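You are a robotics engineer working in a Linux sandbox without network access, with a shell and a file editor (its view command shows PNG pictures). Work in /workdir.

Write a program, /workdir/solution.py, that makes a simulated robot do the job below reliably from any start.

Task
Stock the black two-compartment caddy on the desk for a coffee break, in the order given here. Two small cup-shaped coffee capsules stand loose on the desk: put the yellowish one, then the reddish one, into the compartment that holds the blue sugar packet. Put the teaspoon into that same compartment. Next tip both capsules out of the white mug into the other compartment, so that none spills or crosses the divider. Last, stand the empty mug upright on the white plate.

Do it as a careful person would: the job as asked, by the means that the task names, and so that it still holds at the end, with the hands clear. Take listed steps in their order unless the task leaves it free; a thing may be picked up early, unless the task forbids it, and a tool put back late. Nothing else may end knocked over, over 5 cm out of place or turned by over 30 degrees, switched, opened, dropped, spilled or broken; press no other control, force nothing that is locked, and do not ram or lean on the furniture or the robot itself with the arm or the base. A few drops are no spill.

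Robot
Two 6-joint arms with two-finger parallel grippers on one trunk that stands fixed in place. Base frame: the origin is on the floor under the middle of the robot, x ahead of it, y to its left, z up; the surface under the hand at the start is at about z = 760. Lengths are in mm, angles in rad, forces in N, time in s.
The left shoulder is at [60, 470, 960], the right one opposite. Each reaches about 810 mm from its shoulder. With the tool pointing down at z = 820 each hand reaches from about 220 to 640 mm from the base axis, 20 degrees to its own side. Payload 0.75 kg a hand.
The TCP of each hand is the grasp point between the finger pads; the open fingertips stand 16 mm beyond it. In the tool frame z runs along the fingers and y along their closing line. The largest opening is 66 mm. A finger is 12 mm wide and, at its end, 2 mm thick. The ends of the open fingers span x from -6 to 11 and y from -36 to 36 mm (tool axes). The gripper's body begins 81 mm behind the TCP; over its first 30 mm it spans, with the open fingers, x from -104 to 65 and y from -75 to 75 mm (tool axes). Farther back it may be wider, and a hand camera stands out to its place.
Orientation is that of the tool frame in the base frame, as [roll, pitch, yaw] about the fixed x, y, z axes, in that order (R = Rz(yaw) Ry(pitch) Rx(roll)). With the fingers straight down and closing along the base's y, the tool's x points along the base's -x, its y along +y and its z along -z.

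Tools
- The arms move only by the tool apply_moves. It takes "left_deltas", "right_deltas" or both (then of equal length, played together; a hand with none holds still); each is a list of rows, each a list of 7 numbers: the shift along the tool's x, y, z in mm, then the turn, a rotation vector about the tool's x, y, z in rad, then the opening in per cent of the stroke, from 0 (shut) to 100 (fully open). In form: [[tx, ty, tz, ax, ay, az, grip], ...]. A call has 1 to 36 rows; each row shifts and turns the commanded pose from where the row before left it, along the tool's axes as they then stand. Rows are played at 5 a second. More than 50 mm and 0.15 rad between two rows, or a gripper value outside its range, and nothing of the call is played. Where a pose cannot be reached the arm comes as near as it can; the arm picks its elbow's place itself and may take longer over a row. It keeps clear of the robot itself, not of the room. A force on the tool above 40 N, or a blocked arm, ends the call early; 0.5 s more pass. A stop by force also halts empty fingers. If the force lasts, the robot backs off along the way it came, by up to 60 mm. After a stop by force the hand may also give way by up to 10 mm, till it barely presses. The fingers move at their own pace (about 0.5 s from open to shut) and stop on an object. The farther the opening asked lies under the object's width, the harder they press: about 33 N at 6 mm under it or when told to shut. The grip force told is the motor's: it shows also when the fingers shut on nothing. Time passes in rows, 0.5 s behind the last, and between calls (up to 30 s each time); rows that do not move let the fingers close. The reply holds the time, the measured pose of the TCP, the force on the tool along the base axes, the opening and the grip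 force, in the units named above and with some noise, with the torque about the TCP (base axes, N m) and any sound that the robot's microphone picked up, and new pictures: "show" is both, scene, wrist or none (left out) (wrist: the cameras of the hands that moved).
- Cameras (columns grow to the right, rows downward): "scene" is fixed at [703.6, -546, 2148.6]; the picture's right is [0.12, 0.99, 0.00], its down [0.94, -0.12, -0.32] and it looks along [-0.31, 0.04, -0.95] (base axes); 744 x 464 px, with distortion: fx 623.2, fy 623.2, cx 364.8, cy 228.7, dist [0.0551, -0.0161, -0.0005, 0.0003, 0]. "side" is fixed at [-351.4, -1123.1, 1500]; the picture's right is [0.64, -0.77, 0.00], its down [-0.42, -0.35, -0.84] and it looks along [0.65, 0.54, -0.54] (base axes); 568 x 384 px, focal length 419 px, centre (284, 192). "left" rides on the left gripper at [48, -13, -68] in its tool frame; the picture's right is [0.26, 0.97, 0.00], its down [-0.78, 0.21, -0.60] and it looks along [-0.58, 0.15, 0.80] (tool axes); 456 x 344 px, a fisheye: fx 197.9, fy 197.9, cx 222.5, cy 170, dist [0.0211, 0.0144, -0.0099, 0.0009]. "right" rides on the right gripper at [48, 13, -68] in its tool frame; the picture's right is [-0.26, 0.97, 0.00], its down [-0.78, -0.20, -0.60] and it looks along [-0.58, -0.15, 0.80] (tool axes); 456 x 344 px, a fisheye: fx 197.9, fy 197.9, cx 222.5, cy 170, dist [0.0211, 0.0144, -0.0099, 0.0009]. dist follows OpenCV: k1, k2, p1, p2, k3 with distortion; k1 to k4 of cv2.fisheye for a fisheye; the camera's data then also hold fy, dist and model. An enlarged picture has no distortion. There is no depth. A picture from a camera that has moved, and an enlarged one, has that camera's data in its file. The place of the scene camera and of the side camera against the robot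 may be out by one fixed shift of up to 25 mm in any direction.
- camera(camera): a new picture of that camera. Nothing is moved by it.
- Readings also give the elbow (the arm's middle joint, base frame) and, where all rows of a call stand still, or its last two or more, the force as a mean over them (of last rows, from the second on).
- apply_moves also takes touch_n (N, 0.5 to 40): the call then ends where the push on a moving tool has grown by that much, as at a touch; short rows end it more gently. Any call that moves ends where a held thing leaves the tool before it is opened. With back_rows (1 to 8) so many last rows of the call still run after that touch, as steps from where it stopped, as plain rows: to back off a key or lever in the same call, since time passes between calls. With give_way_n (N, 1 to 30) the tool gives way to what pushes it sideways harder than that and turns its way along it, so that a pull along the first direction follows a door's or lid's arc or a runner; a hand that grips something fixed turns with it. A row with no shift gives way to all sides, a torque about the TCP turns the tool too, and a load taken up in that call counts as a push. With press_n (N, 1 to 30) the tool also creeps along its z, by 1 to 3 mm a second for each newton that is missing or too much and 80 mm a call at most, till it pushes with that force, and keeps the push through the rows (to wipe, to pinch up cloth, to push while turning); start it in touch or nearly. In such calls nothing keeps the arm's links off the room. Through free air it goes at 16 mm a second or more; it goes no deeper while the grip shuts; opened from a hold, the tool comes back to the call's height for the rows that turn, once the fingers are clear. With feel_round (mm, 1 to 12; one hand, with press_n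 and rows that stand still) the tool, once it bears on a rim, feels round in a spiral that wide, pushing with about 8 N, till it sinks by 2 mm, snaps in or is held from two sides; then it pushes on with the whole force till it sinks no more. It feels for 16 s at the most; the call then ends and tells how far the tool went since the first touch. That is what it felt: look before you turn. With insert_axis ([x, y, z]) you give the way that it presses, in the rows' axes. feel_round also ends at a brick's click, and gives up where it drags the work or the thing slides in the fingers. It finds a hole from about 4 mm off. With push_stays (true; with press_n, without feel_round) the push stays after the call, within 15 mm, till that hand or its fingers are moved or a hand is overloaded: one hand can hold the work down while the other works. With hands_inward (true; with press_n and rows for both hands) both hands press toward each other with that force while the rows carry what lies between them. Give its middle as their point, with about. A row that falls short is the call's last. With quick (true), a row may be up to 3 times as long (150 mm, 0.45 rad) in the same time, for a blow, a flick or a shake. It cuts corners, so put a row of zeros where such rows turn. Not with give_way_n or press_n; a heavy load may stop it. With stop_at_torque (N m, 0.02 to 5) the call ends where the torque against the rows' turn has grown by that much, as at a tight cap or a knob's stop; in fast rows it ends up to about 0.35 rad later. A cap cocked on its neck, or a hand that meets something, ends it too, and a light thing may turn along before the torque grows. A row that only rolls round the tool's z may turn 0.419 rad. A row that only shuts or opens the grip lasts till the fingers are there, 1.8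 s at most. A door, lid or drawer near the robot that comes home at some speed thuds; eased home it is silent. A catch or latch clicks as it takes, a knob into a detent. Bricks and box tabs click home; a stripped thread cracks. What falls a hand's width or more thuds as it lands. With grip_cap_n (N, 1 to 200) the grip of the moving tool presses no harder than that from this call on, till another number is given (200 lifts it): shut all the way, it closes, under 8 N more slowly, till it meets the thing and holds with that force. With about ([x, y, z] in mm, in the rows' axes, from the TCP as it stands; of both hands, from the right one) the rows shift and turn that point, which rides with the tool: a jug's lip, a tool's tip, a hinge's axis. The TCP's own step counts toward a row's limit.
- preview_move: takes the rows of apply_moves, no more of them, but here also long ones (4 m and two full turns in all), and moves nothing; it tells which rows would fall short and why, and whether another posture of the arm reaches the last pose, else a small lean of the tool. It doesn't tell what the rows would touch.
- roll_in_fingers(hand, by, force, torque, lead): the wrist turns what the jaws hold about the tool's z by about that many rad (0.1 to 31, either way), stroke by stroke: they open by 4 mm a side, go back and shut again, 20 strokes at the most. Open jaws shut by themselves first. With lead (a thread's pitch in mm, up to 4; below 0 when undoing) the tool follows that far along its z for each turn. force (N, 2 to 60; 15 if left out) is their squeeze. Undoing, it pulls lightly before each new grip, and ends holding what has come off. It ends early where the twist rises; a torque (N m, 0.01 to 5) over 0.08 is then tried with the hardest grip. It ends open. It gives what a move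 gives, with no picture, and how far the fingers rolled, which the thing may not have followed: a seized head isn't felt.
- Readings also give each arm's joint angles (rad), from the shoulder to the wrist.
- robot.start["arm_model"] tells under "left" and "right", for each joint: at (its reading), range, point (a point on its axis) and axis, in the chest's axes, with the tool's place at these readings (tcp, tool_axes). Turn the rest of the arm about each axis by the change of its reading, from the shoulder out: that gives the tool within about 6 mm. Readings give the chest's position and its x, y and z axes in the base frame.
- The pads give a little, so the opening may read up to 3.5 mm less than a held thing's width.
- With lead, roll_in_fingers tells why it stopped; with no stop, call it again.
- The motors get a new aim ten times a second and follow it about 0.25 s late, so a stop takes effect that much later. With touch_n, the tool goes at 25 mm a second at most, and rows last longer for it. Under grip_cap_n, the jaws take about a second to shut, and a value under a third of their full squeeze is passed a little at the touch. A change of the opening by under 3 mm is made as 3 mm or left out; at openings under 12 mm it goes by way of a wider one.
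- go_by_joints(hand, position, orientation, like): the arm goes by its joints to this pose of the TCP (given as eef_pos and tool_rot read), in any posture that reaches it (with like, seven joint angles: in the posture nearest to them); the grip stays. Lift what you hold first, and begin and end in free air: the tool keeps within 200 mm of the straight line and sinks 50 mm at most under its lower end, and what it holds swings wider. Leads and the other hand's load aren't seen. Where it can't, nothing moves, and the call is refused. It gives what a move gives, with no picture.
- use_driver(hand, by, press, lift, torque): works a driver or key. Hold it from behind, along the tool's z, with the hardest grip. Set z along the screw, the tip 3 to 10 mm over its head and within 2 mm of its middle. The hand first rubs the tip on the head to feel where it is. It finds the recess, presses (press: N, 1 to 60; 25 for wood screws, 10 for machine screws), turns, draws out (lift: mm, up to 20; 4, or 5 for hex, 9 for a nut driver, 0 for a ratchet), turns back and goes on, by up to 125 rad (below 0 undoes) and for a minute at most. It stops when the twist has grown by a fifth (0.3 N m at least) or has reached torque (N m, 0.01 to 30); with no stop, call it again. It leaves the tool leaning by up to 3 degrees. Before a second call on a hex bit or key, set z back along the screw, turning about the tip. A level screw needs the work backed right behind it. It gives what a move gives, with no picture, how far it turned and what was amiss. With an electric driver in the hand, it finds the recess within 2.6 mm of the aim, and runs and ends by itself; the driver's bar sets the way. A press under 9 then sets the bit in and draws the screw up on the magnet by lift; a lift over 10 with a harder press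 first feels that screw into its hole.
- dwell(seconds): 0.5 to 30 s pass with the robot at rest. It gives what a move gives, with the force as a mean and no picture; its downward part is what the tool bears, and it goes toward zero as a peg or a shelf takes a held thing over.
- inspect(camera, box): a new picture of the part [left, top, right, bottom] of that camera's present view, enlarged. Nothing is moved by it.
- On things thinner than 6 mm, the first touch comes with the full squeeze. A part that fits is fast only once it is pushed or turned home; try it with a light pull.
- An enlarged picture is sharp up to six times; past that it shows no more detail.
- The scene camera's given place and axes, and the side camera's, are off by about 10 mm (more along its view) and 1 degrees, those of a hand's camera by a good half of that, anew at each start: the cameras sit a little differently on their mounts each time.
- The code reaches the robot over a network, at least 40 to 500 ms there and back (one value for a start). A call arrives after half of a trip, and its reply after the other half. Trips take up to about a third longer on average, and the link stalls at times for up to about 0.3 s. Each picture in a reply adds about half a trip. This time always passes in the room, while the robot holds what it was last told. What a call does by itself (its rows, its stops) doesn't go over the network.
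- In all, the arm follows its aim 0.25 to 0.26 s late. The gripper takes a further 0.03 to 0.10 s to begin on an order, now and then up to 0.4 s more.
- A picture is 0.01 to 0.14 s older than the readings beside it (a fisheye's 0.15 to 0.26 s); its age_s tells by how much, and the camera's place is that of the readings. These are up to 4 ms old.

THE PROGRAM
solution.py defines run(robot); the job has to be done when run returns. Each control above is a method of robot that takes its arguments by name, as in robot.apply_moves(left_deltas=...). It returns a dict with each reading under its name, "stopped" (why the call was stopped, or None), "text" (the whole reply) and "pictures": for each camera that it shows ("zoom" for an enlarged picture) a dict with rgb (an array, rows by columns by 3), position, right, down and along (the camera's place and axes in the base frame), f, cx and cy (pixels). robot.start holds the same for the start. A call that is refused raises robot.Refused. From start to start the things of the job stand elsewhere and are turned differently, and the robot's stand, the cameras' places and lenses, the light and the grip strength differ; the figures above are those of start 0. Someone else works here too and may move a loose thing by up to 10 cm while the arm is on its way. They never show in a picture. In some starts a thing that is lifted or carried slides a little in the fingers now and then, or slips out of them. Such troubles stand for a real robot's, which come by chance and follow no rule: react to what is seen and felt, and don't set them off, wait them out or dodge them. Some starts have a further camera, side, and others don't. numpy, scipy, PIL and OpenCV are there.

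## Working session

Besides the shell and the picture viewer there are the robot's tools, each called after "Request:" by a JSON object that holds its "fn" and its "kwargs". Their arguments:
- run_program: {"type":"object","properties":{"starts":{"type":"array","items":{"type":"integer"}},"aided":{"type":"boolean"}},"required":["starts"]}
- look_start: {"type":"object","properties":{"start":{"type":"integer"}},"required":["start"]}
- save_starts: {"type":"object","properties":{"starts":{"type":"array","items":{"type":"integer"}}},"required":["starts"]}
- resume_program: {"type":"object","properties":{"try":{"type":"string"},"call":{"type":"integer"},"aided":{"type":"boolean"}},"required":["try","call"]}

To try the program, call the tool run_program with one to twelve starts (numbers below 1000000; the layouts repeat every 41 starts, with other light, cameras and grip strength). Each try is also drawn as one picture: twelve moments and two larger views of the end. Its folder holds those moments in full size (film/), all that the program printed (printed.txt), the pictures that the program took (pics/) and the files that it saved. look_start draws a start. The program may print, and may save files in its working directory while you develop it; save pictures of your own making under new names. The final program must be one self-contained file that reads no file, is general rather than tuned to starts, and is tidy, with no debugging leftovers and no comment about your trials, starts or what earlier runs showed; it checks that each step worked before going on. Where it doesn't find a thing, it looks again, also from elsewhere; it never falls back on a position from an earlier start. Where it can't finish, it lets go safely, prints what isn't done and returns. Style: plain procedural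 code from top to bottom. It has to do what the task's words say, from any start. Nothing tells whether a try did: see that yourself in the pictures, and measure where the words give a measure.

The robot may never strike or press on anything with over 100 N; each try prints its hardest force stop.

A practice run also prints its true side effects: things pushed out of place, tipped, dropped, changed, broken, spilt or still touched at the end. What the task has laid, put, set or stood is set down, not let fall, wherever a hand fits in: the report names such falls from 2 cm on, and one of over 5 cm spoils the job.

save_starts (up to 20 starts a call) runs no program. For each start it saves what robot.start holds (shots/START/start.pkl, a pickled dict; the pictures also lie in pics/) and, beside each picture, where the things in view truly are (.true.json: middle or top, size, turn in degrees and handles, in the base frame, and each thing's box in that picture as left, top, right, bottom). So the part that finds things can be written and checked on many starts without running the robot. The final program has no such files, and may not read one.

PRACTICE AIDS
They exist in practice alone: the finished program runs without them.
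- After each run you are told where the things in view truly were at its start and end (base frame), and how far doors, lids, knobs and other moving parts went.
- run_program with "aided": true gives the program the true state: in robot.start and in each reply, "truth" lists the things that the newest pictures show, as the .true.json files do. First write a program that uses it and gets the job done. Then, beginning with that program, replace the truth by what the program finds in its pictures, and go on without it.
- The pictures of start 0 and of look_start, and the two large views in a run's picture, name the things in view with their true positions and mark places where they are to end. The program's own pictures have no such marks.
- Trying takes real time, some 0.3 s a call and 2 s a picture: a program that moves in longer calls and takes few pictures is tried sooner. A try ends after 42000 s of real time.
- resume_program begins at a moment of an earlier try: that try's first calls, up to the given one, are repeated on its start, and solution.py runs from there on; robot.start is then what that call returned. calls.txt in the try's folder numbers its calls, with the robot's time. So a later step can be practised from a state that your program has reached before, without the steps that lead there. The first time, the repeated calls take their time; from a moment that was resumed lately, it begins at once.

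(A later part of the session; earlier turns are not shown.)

```bash
cd /workdir && cat src/40_task.py
```

```text
# ---------------------------------------------------------------- finding things

def folded(bearing):
    """The posture of an arm that is drawn in, with the hand high over the desk."""
    return np.array([bearing, -0.35, 1.65, 0, 1.8, 0])


def park(world, hands):
    """Fold the arms and swing them away from the caddy."""
    for hand in hands:
        towards = world["spots"]["caddy"][:2] - SHOULDER[hand][:2]
        goal = folded(np.clip(np.arctan2(towards[1], towards[0]) - MIRROR[hand] * 1.4, -2.2, 2.2))
        if np.abs(joints(world, hand) - goal).max() > 0.1:
            travel(world, hand, goal)


def make_room(world, hand):
    park(world, [other for other in world["hands"] if other != hand])


def holder(world, name):
    return next((hand for hand, arm in world["arms"].items() if arm["holds"] == name), None)


def survey(world):
    """Find the caddy, the plate and the mug, and give the scene camera's last shot. While one of them
    doesn't show, the folded arms swing on, which uncovers the desk and lets their cameras look too."""
    missing, sources = [name for name in SHAPES if not holder(world, name)], ["scene"]
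    for bearing in (-2.0, -1.3, -0.6, 0.1, 0.8, 0.0):
        for source in sources:
            shot = snap(world, source)
            missing = [name for name in missing if not find_large(world, shot, name)]
        if not missing:
            return shot
        for hand in SHOULDER:
            follow(world, hand, np.linspace(joints(world, hand), folded(MIRROR[hand] * bearing)))
        sources = [*SHOULDER, "scene"]
    raise Trouble(f"the {missing[0]} is not to be seen")


def calibrate(world, overview):
    """Look at the caddy from several postures to learn where the hands and cameras truly are; gives the shots."""
    spots, shots = world["spots"], [overview]
    for hand in world["hands"]:
        make_room(world, hand)
        target = placed(spots["caddy"], [0, 0, 60])
        if np.linalg.norm(spots["plate"][:2] - SHOULDER[hand][:2]) < 700:
            target = 0.6 * target + 0.4 * placed(spots["plate"], [0, 0, 0])
        postures = viewpoints(world, hand, target, (330, 480), 7)
        while postures:
            postures.sort(key=lambda q: np.abs(q - joints(world, hand)).max())
            travel(world, hand, postures.pop(0))
            shots.append(snap(world, hand))
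    cams = [corrected(shot, world["errors"]) for shot in shots]
    cams[1:] = [align(cam, spots) for cam in cams[1:]]
    sources, names = ["scene", *world["hands"]], list(SHAPES)
    adjust(world, shots, [[find_edges(cam, spots, name, 3) for name in names] for cam in cams], sources, names, 5)
    refine(world, shots, sources, names, (6, 3, 2))
    if np.percentile([agreement(world, shot, "caddy") for shot in shots], 25) < 0.6:
        raise Trouble("the cameras don't agree on where the caddy is")
    return shots


def get_bearings(world):
    """Find the large things and the sugar, and calibrate the arms that can reach the caddy."""
    world["errors"] = {source: 0 * spread for source, spread in ERROR_SPREAD.items()}
    park(world, world["hands"])
    shot = survey(world)
    refine(world, [shot], ["scene"], list(SHAPES), (8, 4, 2))
    map_clutter(world, corrected(shot, world["errors"]))
    world["hands"] = [hand for hand in ("right", "left")
                      if np.linalg.norm(world["spots"]["caddy"][:2] - SHOULDER[hand][:2]) < 780]
    for shot in calibrate(world, shot):
        sugar = spot_sugar(world, corrected(shot, world["errors"]))
        if sugar is not None:
            world["sugar"] = sugar
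            return
    raise Trouble("the sugar packet is not to be seen")


def overview(world):
    """Park the arms and bring the picture of the desk up to date; gives the scene camera's view."""
    park(world, world["hands"])
    cam = corrected(survey(world), world["errors"])
    map_clutter(world, cam)
    return cam


def sights(world, places):
    """Views of the desk: first the scene camera's, then those of a hand's camera from round each place."""
    yield overview(world), world["spots"]["caddy"], [450, 700]
    for place in places:
        hand = min(world["hands"], key=lambda hand: np.linalg.norm(place[:2] - SHOULDER[hand][:2]))
        make_room(world, hand)
        steep = 0.97 if compartment(world, place) else 0.85
        for posture in viewpoints(world, hand, placed(place, [0, 0, 0]), (240, 380), 3, steep):
            travel(world, hand, posture)
            yield look(world, hand), place, 200


def search(world, cam, name, centre, half, least):
    """Bring the place of a small thing up to date; tells whether the camera sees it within `half` of `centre`.
    Look-alikes count for less: what was seen beside the thing itself, and what a close look did not bear out."""
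    found, doubted = [], world["doubted"][name]
    for score, spot in spot_small(world, cam, name, centre, half, 2.5):
        if score > 0.6 * max([least] + [best for best, _ in found]):
            score, spot = spot_small(world, sharpen(world, cam, spot, 110), name, spot, 15, 1.0)[0]
            found.append((score - 0.3 * any(np.linalg.norm(spot[:2] - old[:2]) < 15 for old in doubted), spot))
    found.sort(key=lambda f: -f[0])
    if not found or found[0][0] < least:
        return False
    world["spots"][name] = best = found[0][1]
    doubted += [spot for _, spot in found[1:] if np.linalg.norm(spot[:2] - best[:2]) > 30]
    erase_clutter(world, name)
    return True


def find_small(world, name):
    """Look for a small thing till it shows: all over the desk, where it last was, beside the caddy and in it.
    One that was let go in its compartment and shows nowhere else lies hidden there."""
    places = [placed(world["spots"]["caddy"], [-40, np.sign(world["sugar"][1]) * v, 0]) for v in (280, 60, -280)]
    if name in world["spots"]:
        places.insert(0, world["spots"][name])
    inside = stowed(world, name)
    for cam, centre, half in sights(world, places):
        if inside and search(world, cam, name, world["spots"][name], 40, 0.25):
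            return
        if search(world, cam, name, centre, half, 0.75 if inside else 0.6):
            return
    if not inside:
        raise Trouble(f"the {name} is not to be seen")


def shift_of(world, hand, name, least=0.55):
    """Look at a thing again; tells how far it is from where it was thought to be."""
    old = world["spots"][name]
    if name in SHAPES:
        seen = find_large(world, snap(world, "scene" if name == "caddy" else hand), name)
    else:
        cam = look(world, hand)
        seen = search(world, cam, name, old, 15, least) or search(world, cam, name, old, 130, 0.75)
        world["doubted"][name] += [] if seen else [old]
    if not seen:
        raise Trouble(f"the {name} is no longer where it was")
    new, lever = world["spots"][name], {"caddy": 120, "mug": 35, "teaspoon": 30, "plate": 0}.get(name, 12)
    return np.hypot(np.linalg.norm(new[:2] - old[:2]), lever * wrap(new[2] - old[2]))


# ---------------------------------------------------------------- taking and setting down

def hover(world, hand, name, planner, watched):
    """Plan and go to the plan's entry, anew for as long as the watched thing turns out to be elsewhere."""
    make_room(world, hand)
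    for _ in range(4):
        plan = planner(world, hand, name)
        if plan["slack"] < -2:
            raise Trouble(f"the hand can't get at the {watched}")
        travel(world, hand, plan["entry"])
        if shift_of(world, hand, watched) < 8:
            return plan
    raise Trouble(f"the {watched} doesn't stay in its place")


def take(world, name):
    """Pick a thing up with the hand that suits it best."""
    how = HANDLING[name]
    hand = best_hand(world, name)
    arm = world["arms"][hand]
    plan = hover(world, hand, name, how["grasp"], name)
    arm["opening"] = how["opening"]
    plan = how["grasp"](world, hand, name, plan["values"])
    reach(world, hand, plan["tcp"] - 40 * plan["axes"][:, 2], plan["axes"], 12, 5, grip_cap_n=200)
    if shift_of(world, hand, name, 0.35) > 10:
        raise Trouble(f"the {name} has moved")
    plan = how["grasp"](world, hand, name, plan["values"])
    reach(world, hand, plan["tcp"], plan["axes"], 8, 3)
    if name == "teaspoon":
        touch_down(world, hand, plan["tcp"], plan["axes"])
    if not how["gaps"][0] < set_fingers(world, hand, 0, grip_cap_n=how["squeeze"]) < how["gaps"][1]:
        set_fingers(world, hand, how["opening"])
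        raise Trouble(f"the fingers missed the {name}")
    tcp, axes = pose(world, hand)
    arm.update(holds=name, grasp=(tcp, axes), load=in_hand(how["body"], world["spots"][name], tcp, axes),
               upright=UP @ axes if name == "mug" else None, taken=plan)
    withdraw(world, hand, 10)


def best_hand(world, name):
    def cost(hand):
        plan = how["grasp"](world, hand, name)
        arm = dict(grasp=(plan["tcp"], plan["axes"]),
                   load=in_hand(how["body"], world["spots"][name], plan["tcp"], plan["axes"]))
        return plan["cost"] + how["release"](dict(world, arms={hand: arm}), hand, name)["cost"]

    how = HANDLING[name]
    return min(world["hands"], key=cost) if len(world["hands"]) > 1 else world["hands"][0]


def set_down(world, hand, plan):
    """From the plan's entry, lower the held thing till it stands, let go and come back."""
    arm, tcp, axes = world["arms"][hand], plan["tcp"], plan["axes"]
    name, how = arm["holds"], HANDLING[arm["holds"]]
    out = forward(hand, plan["entry"])[0] - tcp
    reach(world, hand, tcp + 28 * out / np.linalg.norm(out), axes, 16, 4)
    advance(world, hand, line(world, hand, tcp - how["lean"] * UP, axes), 6)
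    if pose(world, hand)[0][2] > tcp[2] + 18:
        raise Trouble(f"the {name} doesn't come down")
    set_fingers(world, hand, finger_gap(world, hand) + how["slacken"])
    (was, were), (tcp, axes), spot = arm["grasp"], pose(world, hand), world["spots"][name]
    foot, ahead = tcp + (placed(spot, [[0, 0, 0], [1, 0, 0]]) - was) @ were @ axes.T
    world["spots"][name] = np.r_[foot[:2], np.arctan2(*(ahead - foot)[1::-1])]
    arm.update(EMPTY)
    withdraw(world, hand)


# ---------------------------------------------------------------- the steps; each can be taken up agai


def stock(world, name):
    """Put a capsule or the spoon into the sugar's compartment."""
    if not holder(world, name):
        find_small(world, name)
        if stowed(world, name):
            return
        take(world, name)
    else:
        overview(world)
    hand = holder(world, name)
    set_down(world, hand, hover(world, hand, name, HANDLING[name]["release"], "caddy"))
    if not (search(world, look(world, hand), name, world["spots"][name], 40, 0.25) and stowed(world, name)):
        raise Trouble(f"the {name} doesn't show in the compartment")


def mug_is_empty(world, hand):
    """Whether nothing coloured shows inside the held mug."""
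    arm, cam = world["arms"][hand], dict(look(world, hand), held=[])
    mouth = in_hand(balls(ring(MUG_BORE - 4, MUG_HEIGHT)), world["spots"]["mug"], *arm["grasp"])[:, :3]
    inside = covered(cam, [cam["tcp"] + mouth @ cam["tool"].T]) * open_view(cam) > 0
    r, g, _ = np.log(cv2.GaussianBlur(cam["rgb"].astype(np.float32), (0, 0), 1.5)[inside] + 6).T
    return np.sum(g - r > np.median(g - r) + 0.25) < 20


def tip_out(world):
    """Tip the mug's capsules into the other compartment."""
    overview(world)
    if not holder(world, "mug"):
        take(world, "mug")
    hand = holder(world, "mug")
    way = hover(world, hand, "mug", plan_pour, "caddy")["way"]
    advance(world, hand, way[:8], 12)
    advance(world, hand, way[8:], 8, rest=5)
    world["tipped"] = True
    withdraw(world, hand, 20)
    if not mug_is_empty(world, hand):
        raise Trouble("a capsule is still in the mug")


def stand_mug(world):
    """Stand the mug on the plate."""
    if not holder(world, "mug"):
        overview(world)
        if off_plate(world["spots"]) < 25:
            return
        take(world, "mug")
    elif not find_large(world, snap(world, "scene"), "plate"):
        overview(world)
    hand = holder(world, "mug")
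    plan = hover(world, hand, "mug", plan_stand, "plate")
    set_down(world, hand, plan_stand(world, hand, "mug", plan["values"]))
    shot = snap(world, hand)
    if not (find_large(world, shot, "plate") and find_large(world, shot, "mug") and off_plate(world["spots"]) < 25):
        raise Trouble("the mug doesn't stand on the plate")


def count_tipped(world):
    """Make sure that both capsules from the mug lie in the other compartment."""
    side = -np.sign(world["sugar"][1])
    seen = []
    for cam, _, _ in sights(world, [placed(world["spots"]["caddy"], [u, 60 * side, 0]) for u in (-100, 100)]):
        middle = placed(world["spots"]["caddy"], [0, 60 * side, 0])
        for score, spot in spot_small(world, sharpen(world, cam, middle, 190), "capsule", middle, 170, 1.5, 8):
            if score > 0.3 and compartment(world, spot) == -1 and all(np.linalg.norm(spot - old) > 24 for old in seen):
                seen.append(spot)
        if len(seen) >= 2:
            return
    raise Trouble(f"{len(seen)} of the mug's capsules can be seen in the compartment")


def attempt(world, step, *arguments):
    """Take a step, anew while it goes wrong; gives None once it has worked, or the trouble that keeps coming back."""
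    troubles = []
    while not troubles or troubles.count(troubles[-1]) < 5:
        try:
            return step(world, *arguments)
        except (Trouble, world["robot"].Refused) as error:
            troubles.append(str(error) if isinstance(error, Trouble) else "the robot refused a move")
    return troubles[-1]


def clear_hands(world):
    """Put back whatever is still held, and park the arms."""
    for hand, arm in world["arms"].items():
        if arm["holds"]:
            travel(world, hand, arm["taken"]["entry"])
            set_down(world, hand, arm["taken"])
    park(world, world["hands"])


def run(robot):
    world = dict(robot=robot, reply=robot.start, spots={}, hands=[], tipped=False, doubted={name: [] for name in SMALL},
                 arms={hand: dict(EMPTY, command=read_joints(robot.start, hand), play=np.zeros(6), opening=STROKE,
                                  trail=[]) for hand in SHOULDER})
    steps = [("find the caddy, the mug and the plate", get_bearings),
             *[(f"put the {name} beside the sugar", stock, name) for name in SMALL],
             ("tip the mug out into the other compartment", tip_out),
             ("stand the mug on the plate", stand_mug),
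             ("make sure of both capsules in the other compartment", count_tipped)]
    for done, (_, *step) in enumerate(steps):
        trouble = attempt(world, *step)
        if trouble:
            print(f"Not done, because {trouble}: " + "; ".join(text for text, *_ in steps[done:]))
            break
    trouble = attempt(world, clear_hands)
    if trouble:
        print(f"Not done, because {trouble}: clear the hands")
```

```bash
cd /workdir && cat src/20_vision.py
```

```text
# ---------------------------------------------------------------- shapes, each a list of convex parts

def finger_parts(gap):
    """The tapered ends of both fingers, tool frame."""
    end = np.vstack([oblong(-1.7, 8.8, 0, 2, 16), oblong(-19.7, 17.8, 4.5, 23, -34)])
    return [(end + [0, gap / 2, 0]) * [1, side, 1] for side in (-1, 1)]


def arm_parts(hand, q):
    """Rough upper arm, forearm and hand, base frame."""
    tcp, axes, elbow = forward(hand, q)
    ball = np.vstack([ring(30, -30, 6), ring(42, 0, 8), ring(30, 30, 6)])
    links = [SHOULDER[hand] + ball, elbow + ball, tcp - WRIST_TO_TCP * axes[:, 2] + ball]
    gripper = np.vstack([oblong(-5, 10, -38, 38, 16), oblong(-25, 25, -78, 78, -95), oblong(-110, 65, -25, 25, -110)])
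    return [np.vstack(pair) for pair in zip(links, links[1:] + [tcp + gripper @ axes.T])]


def handle_parts():
    a = np.linspace(-np.pi / 2, np.pi / 2, 7)
    cuts = [xyz(42 + np.array([25, 34, 34, 25]) * np.cos(t), [-7, -7, 7, 7],
                52 + np.array([25, 34, 34, 25]) * np.sin(t)) for t in a]
    return [np.vstack(pair) for pair in zip(cuts, cuts[1:])]


SHAPES = {
    "caddy": [np.vstack([rounded(179.5, 129.5, 35, CADDY_RIM - 0.5), rounded(179.5, 129.5, 35, CADDY_RIM - 4.5)]),
              np.vstack([rounded(176, 126, 32, CADDY_RIM - 5), rounded(162.4, 110.6, 28, 0)]),
              np.vstack([oblong(-172, 172, -4, 4, CADDY_RIM), oblong(-100, 100, -4, 4, CADDY_TOP)])],
    "plate": [np.vstack([ring(PLATE_RADIUS, PLATE_RIM), ring(60, 0)])],
    "mug": [np.vstack([ring(MUG_RADIUS, MUG_HEIGHT - 1), ring(38, 3)])] + handle_parts(),
}
TOP = {"caddy": CADDY_RIM, "plate": PLATE_RIM, "mug": MUG_HEIGHT}
PLATFORM = np.vstack([oblong(-200, 180, -625, 625, 835), oblong(-200, 180, -625, 625, 800)])


# ---------------------------------------------------------------- cameras

def project(cam, points):
    """Pixels of points in the base frame."""
    x, y, z = np.moveaxis((points - cam["position"]) @ cam["axes"], -1, 0)
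    if cam.get("model") == "fisheye":
        r = np.hypot(x, y) + 1e-9
        t = np.minimum(np.arctan2(r, z), 1.7)
        scale = t * np.polyval([*cam["dist"][::-1], 1], t * t) / r
        u, v = x * scale, y * scale
    else:
        z = np.maximum(z, 1e-3)
        u, v = np.clip(x / z, -20, 20), np.clip(y / z, -20, 20)
        if "dist" in cam:
            k1, k2, p1, p2, k3 = cam["dist"]
            r2 = np.minimum(u * u + v * v, 2)
            scale = np.polyval([k3, k2, k1, 1], r2)
            u, v = (u * scale + 2 * p1 * u * v + p2 * (r2 + 2 * u * u),
                    v * scale + 2 * p2 * u * v + p1 * (r2 + 2 * v * v))
    return np.stack([cam["cx"] + cam["f"] * u, cam["cy"] + cam.get("fy", cam["f"]) * v], -1)


def nudged(cam, change):
    """The camera shifted by change[:3] and turned by change[3:]."""
    return dict(cam, position=cam["position"] + change[:3], axes=spin(change[3:6]) @ cam["axes"])


def shot_of(picture, source, reply):
    """A picture with what the robot read beside it."""
    axes = Rotation.from_matrix(np.stack([picture[k] for k in ("right", "down", "along")], 1)).as_matrix()
    shot = dict(picture, source=source, axes=axes, position=np.array(picture["position"], float))
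    if source in SHOULDER:
        tool = Rotation.from_euler("xyz", reply[source + "_tool_rot"]).as_matrix()
        shot.update(joints=read_joints(reply, source), gap=reply[source + "_finger_gap"],
                    mount=((shot["position"] - reply[source + "_eef_pos"]) @ tool, tool.T @ axes))
    else:
        shot["arms"] = [part for hand in SHOULDER for part in arm_parts(hand, read_joints(reply, hand))]
    return shot


def corrected(shot, errors):
    """The shot with its camera where it truly is. A fixed camera's errors are a shift and a turn;
    a hand's are six joint offsets, then the shift and turn of its camera on the mount."""
    error = errors[shot["source"]]
    if shot["source"] not in SHOULDER:
        return nudged(shot, error)
    tcp, tool, _ = forward(shot["source"], shot["joints"] + error[:6])
    return dict(shot, tcp=tcp, tool=tool, position=tcp + tool @ (shot["mount"][0] + error[6:9]),
                axes=tool @ spin(error[9:12]) @ shot["mount"][1])


def sample(image, pixels):
    pixels = np.asarray(pixels, np.float32)
    flat = pixels if pixels.ndim == 3 else pixels[None]
    values = cv2.remap(image, flat[..., 0], flat[..., 1], cv2.INTER_LINEAR)
    return values if pixels.ndim == 3 else values[0]


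def outline(eye, part, step):
    """Points on the edges of a convex part that bound it as seen from the eye, clockwise."""
    rays = part - eye
    rays = rays / np.linalg.norm(rays, axis=1, keepdims=True)
    view = -UP if rays[:, 2].max() < -0.05 else rays.mean(0)
    right = np.cross(view, np.eye(3)[np.argmin(np.abs(view))])
    flat = rays @ np.stack([right, np.cross(view, right)], 1) / np.maximum(rays @ view, 0.01)[:, None]
    return along(part[cv2.convexHull(flat.astype(np.float32) * 1000, returnPoints=False)[:, 0]], step)


def covered(cam, parts):
    """Mask of the pixels that the parts cover."""
    mask = np.zeros(cam["rgb"].shape[:2], np.float32)
    for part in parts:
        edge = outline(cam["position"], part, np.ptp(part, axis=0).max() / 25)
        cv2.fillPoly(mask, [np.round(project(cam, edge) * 8).astype(np.int32)], 1, shift=3)
    return mask


def lens_mask(cam):
    rows, cols = np.indices(cam["rgb"].shape[:2])
    reach = 1.1 * cam["f"] if cam.get("model") == "fisheye" else np.inf
    return (np.hypot(cols - cam["cx"], rows - cam["cy"]) < reach).astype(np.float32)


def open_view(cam):
    """Mask of the pixels where neither the robot nor what it holds hides the room."""
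    parts = [PLATFORM] + cam.get("arms", [])
    if "tool" in cam:
        root = np.vstack([oblong(-22, 20, 3, 25, -32), oblong(-30, 29, 4, 28, -52), oblong(-30, 29, 5, 28, -64)])
        own = finger_parts(cam["gap"]) + [(root + [0, cam["gap"] / 2, 0]) * [1, side, 1] for side in (-1, 1)]
        parts += [cam["tcp"] + part @ cam["tool"].T for part in own + cam.get("held", [])]
    return cv2.erode(lens_mask(cam) * (1 - covered(cam, parts)), np.ones((7, 7)))


def top_view(cam, centre, half, height, step):
    """The picture laid out on a level plane, with its pixels sorted into soft colour classes.
    Rows run along the base's x, columns along its y."""
    half = np.broadcast_to(half, 2)
    xs, ys = (centre[i] + step * np.arange(-(half[i] // step), half[i] // step + 1) for i in (0, 1))
    points = xyz(xs[:, None], ys[None, :], DESK + height)
    pixels = project(cam, points)
    rgb = sample(cv2.GaussianBlur(cam["rgb"].astype(np.float32), (0, 0), 0.7), pixels)
    seen = (sample(open_view(cam), pixels) > 0.99).astype(np.float32)
    return dict(colours(rgb, seen, cam["rgb"]), points=points, seen=seen, step=step, height=height, cam=cam)


def ramp(value, zero, one):
    return np.clip((value - zero) / (one - zero), 0, 1).astype(np.float32)


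def colours(rgb, seen, whole):
    """Colour classes, judged against the desk's wood so that light and colour cast drop out."""
    pool = np.vstack([rgb[seen > 0], whole[::12, ::12].reshape(-1, 3)]) + 6.0
    r, g, b = pool.T
    orange = pool[(r > 1.15 * g) & (r < 2.3 * g) & (g > 1.25 * b) & (r > 40)]
    wood = np.median(orange, 0) if len(orange) else np.array([160.0, 105, 60])
    r, g, b = np.moveaxis(np.log((rgb + 6) / wood), -1, 0)
    greener, bluer = g - r, b - g
    unlike = ramp(np.hypot(1.6 * greener, bluer), 0.16, 0.38)
    dark = ramp(r, -0.45, -0.8) * unlike
    tint = (bluer - 1.22 * greener).astype(np.float32)      # zero for wood and for white; red is above, yellow below
    blue = ramp(greener + bluer, 1.1, 1.3) * ramp(tint, -0.45, -0.3)
    grey = ramp(greener, 0.08, 0.2) * ramp(bluer, 0.05, 0.22) * ramp(tint, -0.45, -0.25) * (1 - blue)
    return dict(rgb=rgb, light=g.astype(np.float32), unlike=unlike, dark=dark, tint=tint, blue=blue,
                white=grey * ramp(g, -0.5, -0.15), pale=ramp(greener + bluer, 0.05, 0.6))


def sketch(view, parts, at, half):
    """Mask of how parts that stand round the point `at` would look in the top view."""
    n = int(half // view["step"])
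    image = np.zeros((2 * n + 1, 2 * n + 1), np.uint8)
    eye = view["cam"]["position"] - [at[0], at[1], DESK]
    for part in parts:
        flat = eye[:2] + (part - eye)[:, :2] * ((view["height"] - eye[2]) / np.minimum(part[:, 2:] - eye[2], -5))
        hull = cv2.convexHull(np.round((flat[:, ::-1] / view["step"] + n) * 16).astype(np.int32))
        cv2.fillConvexPoly(image, hull, 1, shift=4)
    return image > 0


def share(view, image, mask, hidden=0.5):
    """For each place, the mean of the image under the mask; what isn't seen counts as `hidden`."""
    kernel = mask.astype(np.float32) / max(mask.sum(), 1)
    return hidden + cv2.filter2D((image - hidden) * view["seen"], -1, kernel, borderType=cv2.BORDER_CONSTANT)


def surround(view, mask, near, far):
    away = ndimage.distance_transform_edt(~mask) * view["step"]
    return (away > near) & (away <= far)


def best_place(view, score, yaw):
    at = np.unravel_index(np.argmax(score), score.shape)
    return float(score[at]), np.array([*view["points"][at][:2], yaw])


def near(view, centre, half):
    return np.all(np.abs(view["points"][..., :2] - centre[:2]) <= half, -1)


def spot_large(cam, name, centre, half, yaws, seen_from):
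    """Rough place of the caddy or the plate by its colour and silhouette: (score, spot)."""
    size, step = (280, 6) if name == "caddy" else (130, 4)
    view = top_view(cam, centre, np.add(half, size), TOP[name], step)
    image = view["dark"] if name == "caddy" else view["white"] * ramp(view["light"], 0.1, 0.3)
    found = []
    for yaw in yaws:
        mask = sketch(view, [part @ turn(2, yaw).T for part in SHAPES[name]], seen_from, size)
        score = ((share(view, image, mask) + share(view, image, surround(view, ~mask, 0, 20))) / 2
                 - share(view, image, surround(view, mask, 0, 4 * step)))
        found.append(best_place(view, score * near(view, centre, half), yaw))
    return max(found, key=lambda f: f[0])


def spot_mug(cam, centre, half):
    """Rough place of the mug by the bright ring of its rim: (score, spot); the yaw is its handle's."""
    view = top_view(cam, centre, np.add(half, 50), MUG_HEIGHT, 2)
    pale = np.log(view["rgb"][..., 2] + 20)
    score = 0
    for direction in ring(0.5, 0, 16)[:, :2]:
        inner, rim, outer = (tuple(-np.round(r * direction).astype(int)) for r in (26, 37.5, 46))
        bright = np.roll(pale, rim, (0, 1))
        stands_out = (0.7 * ramp(bright - np.roll(pale, outer, (0, 1)), 0, 0.3)
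                      + 0.3 * ramp(bright - np.roll(pale, inner, (0, 1)), 0, 0.2))
        score = score + stands_out * np.roll(view["white"] * view["seen"], rim, (0, 1)) / 16
    score, spot = best_place(view, cv2.GaussianBlur(score, (0, 0), 0.7) * near(view, centre, half), 0)
    yaws = np.radians(np.arange(0, 360, 3))
    a = np.linspace(-0.8, 1.3, 12)
    image, rise = edge_image(cam, "mug", 0.7), 0
    for side, weight in ((-14, 1), (-4, -1), (4, -1), (14, 1)):
        arc = xyz(42 + 29.5 * np.cos(a), side, 52 + 30 * np.sin(a))
        rise = rise + weight * sample(image, project(cam, placed(spot, arc @ turn(2, -yaws))))
    spot[2] = yaws[np.argmax(np.clip(rise, -0.2, 0.5).sum(1) + 0.2 * rise.sum(1))]
    return score, spot


def spot_thing(cam, name, centre, half):
    """Rough place of the caddy, the plate or the mug within `half` of `centre`: (score, spot)."""
    if name == "mug":
        return spot_mug(cam, centre, half)
    yaws = np.radians(np.arange(-90, 90, 4)) if name == "caddy" else [0.0]
    _, spot = spot_large(cam, name, centre, half, yaws, centre if np.max(half) < 300 else cam["position"])
    return spot_large(cam, name, spot, 40, yaws, spot)


# ---------------------------------------------------------------- fitting outlines to edges

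def off_plate(spots):
    """How far the mug is from the plate's middle."""
    return np.linalg.norm(spots["mug"][:2] - spots["plate"][:2]) if "plate" in spots else np.inf


def standing(spots, name, points):
    """Points of a large thing in the base frame; the mug may stand on the plate."""
    return placed(spots[name], points) + PLATE_WELL * UP * (name == "mug" and off_plate(spots) < PLATE_RADIUS)


def expected_edges(cam, spots, name):
    """Points of a thing's outline that should show against the background: (own frame, pixels, normals).
    In front of the plate the mug shows by the near side of its mouth."""
    eye = local(spots[name], cam["position"])
    loops = [outline(eye, part, 5.0 if name == "mug" else 9.0) for part in SHAPES[name]]
    outer = sum(map(len, loops))
    if name == "mug" and off_plate(spots) < PLATE_RADIUS:
        loops.append(ring(MUG_BORE, MUG_HEIGHT - 1, 72))
    ahead = np.vstack([np.roll(loop, -1, 0) for loop in loops])
    points = (np.vstack(loops) + ahead) / 2
    pixels = project(cam, standing(spots, name, points))
    tangent = project(cam, standing(spots, name, ahead)) - pixels
    normals = tangent[:, ::-1] * [1, -1] / (np.linalg.norm(tangent, axis=1, keepdims=True) + 1e-9)
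    view = open_view(cam)
    things = covered(cam, [standing(spots, n, part) for n in SHAPES if n in spots for part in SHAPES[n]])
    keep = np.r_[sample(things, pixels + 3 * normals)[:outer] < 0.01, points[outer:, :2] @ eye[:2] > 0]
    keep &= (sample(view, pixels + 3 * normals) > 0.99) & (sample(view, pixels - 3 * normals) > 0.99)
    return points[keep], pixels[keep], normals[keep]


def edge_image(cam, name, blur):
    """An image whose values rise from the thing to the wood round it."""
    r, _, b = np.moveaxis(cam["rgb"].astype(np.float32), -1, 0)
    image = r - 0.5 * b if name == "caddy" else 0.3 * r - b
    return cv2.GaussianBlur(image, (0, 0), blur) / float(np.percentile(r, 80) + 10)


def find_edges(cam, spots, name, reach):
    """The edges found within `reach` pixels of a thing's expected outline: (name, points, pixels, normals)."""
    points, pixels, normals = expected_edges(cam, spots, name)
    if len(points) == 0:
        return name, points, pixels, normals
    steps = np.arange(-reach - 1, reach + 1.1, 0.25)
    profile = sample(edge_image(cam, name, 0.7), pixels[:, None] + steps[:, None] * normals[:, None])
    slope = ndimage.gaussian_filter1d(profile, 2.5, axis=1, order=1, mode="nearest") * 4
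    best = np.argmax(slope * (1 - 0.3 * (steps / (reach + 1)) ** 2), 1)
    keep = (slope[np.arange(len(best)), best] > 0.025) & (np.abs(steps[best]) <= reach)
    return name, points[keep], (pixels + steps[best, None] * normals)[keep], normals[keep]


def misfit(cam, spots, edges):
    """Distances in pixels between found edges and the outlines."""
    return np.concatenate([np.sum((project(cam, standing(spots, name, points)) - pixels) * normals, 1)
                           for name, points, pixels, normals in edges])


def solve(residuals, start, spread, scale):
    """Robust least squares for values that are expected within `spread` of zero."""
    def weighed(x):
        r = residuals(x * spread) / scale
        return np.r_[np.sign(r) * np.sqrt(np.log1p(r * r)), 2 * x]
    return least_squares(weighed, start / spread, max_nfev=25, ftol=1e-4, diff_step=None).x * spread


def align(cam, spots):
    """Turn and shift a hand camera till the large things' outlines lie on their edges."""
    tries = np.radians(np.mgrid[-11:12:1.5, -11:12:1.5, -12:13:2].reshape(3, -1).T)
    score = np.zeros(len(tries))
    for name in SHAPES:
        points, _, normals = expected_edges(cam, spots, name)
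        if len(points):
            image, view = edge_image(cam, name, 2.0), open_view(cam)
            rays = placed(spots[name], points[::2]) - cam["position"]
            pixels = project(cam, cam["position"] + rays @ spin(tries))
            outer, inner = pixels + 4 * normals[::2], pixels - 4 * normals[::2]
            rise = np.clip(sample(image, outer) - sample(image, inner), -0.1, 0.3)
            score += np.sum(rise * sample(view, outer) * sample(view, inner), 1)
    change = np.r_[0, 0, 0, tries[np.argmax(score)]]
    for reach in (10, 6, 3):
        edges = [find_edges(nudged(cam, change), spots, name, reach) for name in SHAPES]
        change = solve(lambda x: misfit(nudged(cam, x), spots, edges), change,
                       np.array([30, 30, 30, 0.15, 0.15, 0.15]), reach / 4)
    return nudged(cam, change)


ERROR_SPREAD = {
    "scene": np.r_[15, 15, 25, np.radians([1, 1, 1])],
    "left": np.r_[np.radians([1.2, 0.7, 0.7, 4, 2, 4]), 6, 6, 6, np.radians([0.6, 0.6, 0.6])],
}
ERROR_SPREAD["right"] = ERROR_SPREAD["left"]
SPOT_SPREAD = np.array([100, 100, 0.5])


def adjust(world, shots, edges, sources, names, scale):
    """Fit the errors of the given cameras and the places of the given things to all the edges."""
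    errors, spots = world["errors"], world["spots"]
    spread = [ERROR_SPREAD[s] for s in sources] + [SPOT_SPREAD] * len(names)

    def unpack(x):
        values = np.split(x, np.cumsum([len(s) for s in spread]))
        return ({**errors, **dict(zip(sources, values))},
                {**spots, **{n: spots[n] + v for n, v in zip(names, values[len(sources):])}})

    def residuals(x):
        new_errors, new_spots = unpack(x)
        return np.concatenate([misfit(corrected(s, new_errors), new_spots, e) for s, e in zip(shots, edges)])

    start = np.concatenate([errors[s] for s in sources] + [np.zeros(3)] * len(names))
    world["errors"], world["spots"] = unpack(solve(residuals, start, np.concatenate(spread), scale))


def refine(world, shots, sources, names, reaches):
    """Search for edges ever closer to the outlines, and fit to them each time."""
    for reach in reaches:
        cams = [corrected(shot, world["errors"]) for shot in shots]
        edges = [[find_edges(cam, world["spots"], name, reach) for name in names] for cam in cams]
        adjust(world, shots, edges, sources, names, max(reach / 4, 0.6))


def agreement(world, shot, name):
    """The share of a thing's visible outline that lies on an edge; low where little of it shows."""
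    cam, spots = corrected(shot, world["errors"]), world["spots"]
    return len(find_edges(cam, spots, name, 2.5)[1]) / max(len(expected_edges(cam, spots, name)[0]), 20)


def find_large(world, shot, name):
    """Bring the place of the caddy, the plate or the mug up to date; tells whether the shot shows it."""
    last = world["spots"].get(name)
    if last is not None and shot["source"] == "scene" and agreement(world, shot, name) > 0.7:
        return True

    def fitted(spot):
        trial = dict(world, spots={**world["spots"], name: spot})
        refine(trial, [shot], [], [name], (8, 4, 2) if shot["source"] == "scene" else (12, 6, 3))
        return agreement(trial, shot, name), trial["spots"][name]

    found = (0, None) if last is None else fitted(last)
    if found[0] < 0.75:
        window = (np.array([400, 0]), [450, 1200]) if last is None else (last, 200)
        score, spot = spot_thing(corrected(shot, world["errors"]), name, *window)
        if score > 0.3:
            found = max(found, fitted(spot), key=lambda f: f[0])
    if found[0] < 0.55:
        return False
    for inside in [other for other in SMALL if name == "caddy" and stowed(world, other)]:
        spot = world["spots"][inside]
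        world["spots"][inside] = np.r_[placed(found[1], local(last, spot))[:2], spot[2] + found[1][2] - last[2]]
    world["spots"][name] = found[1]
    return True
```

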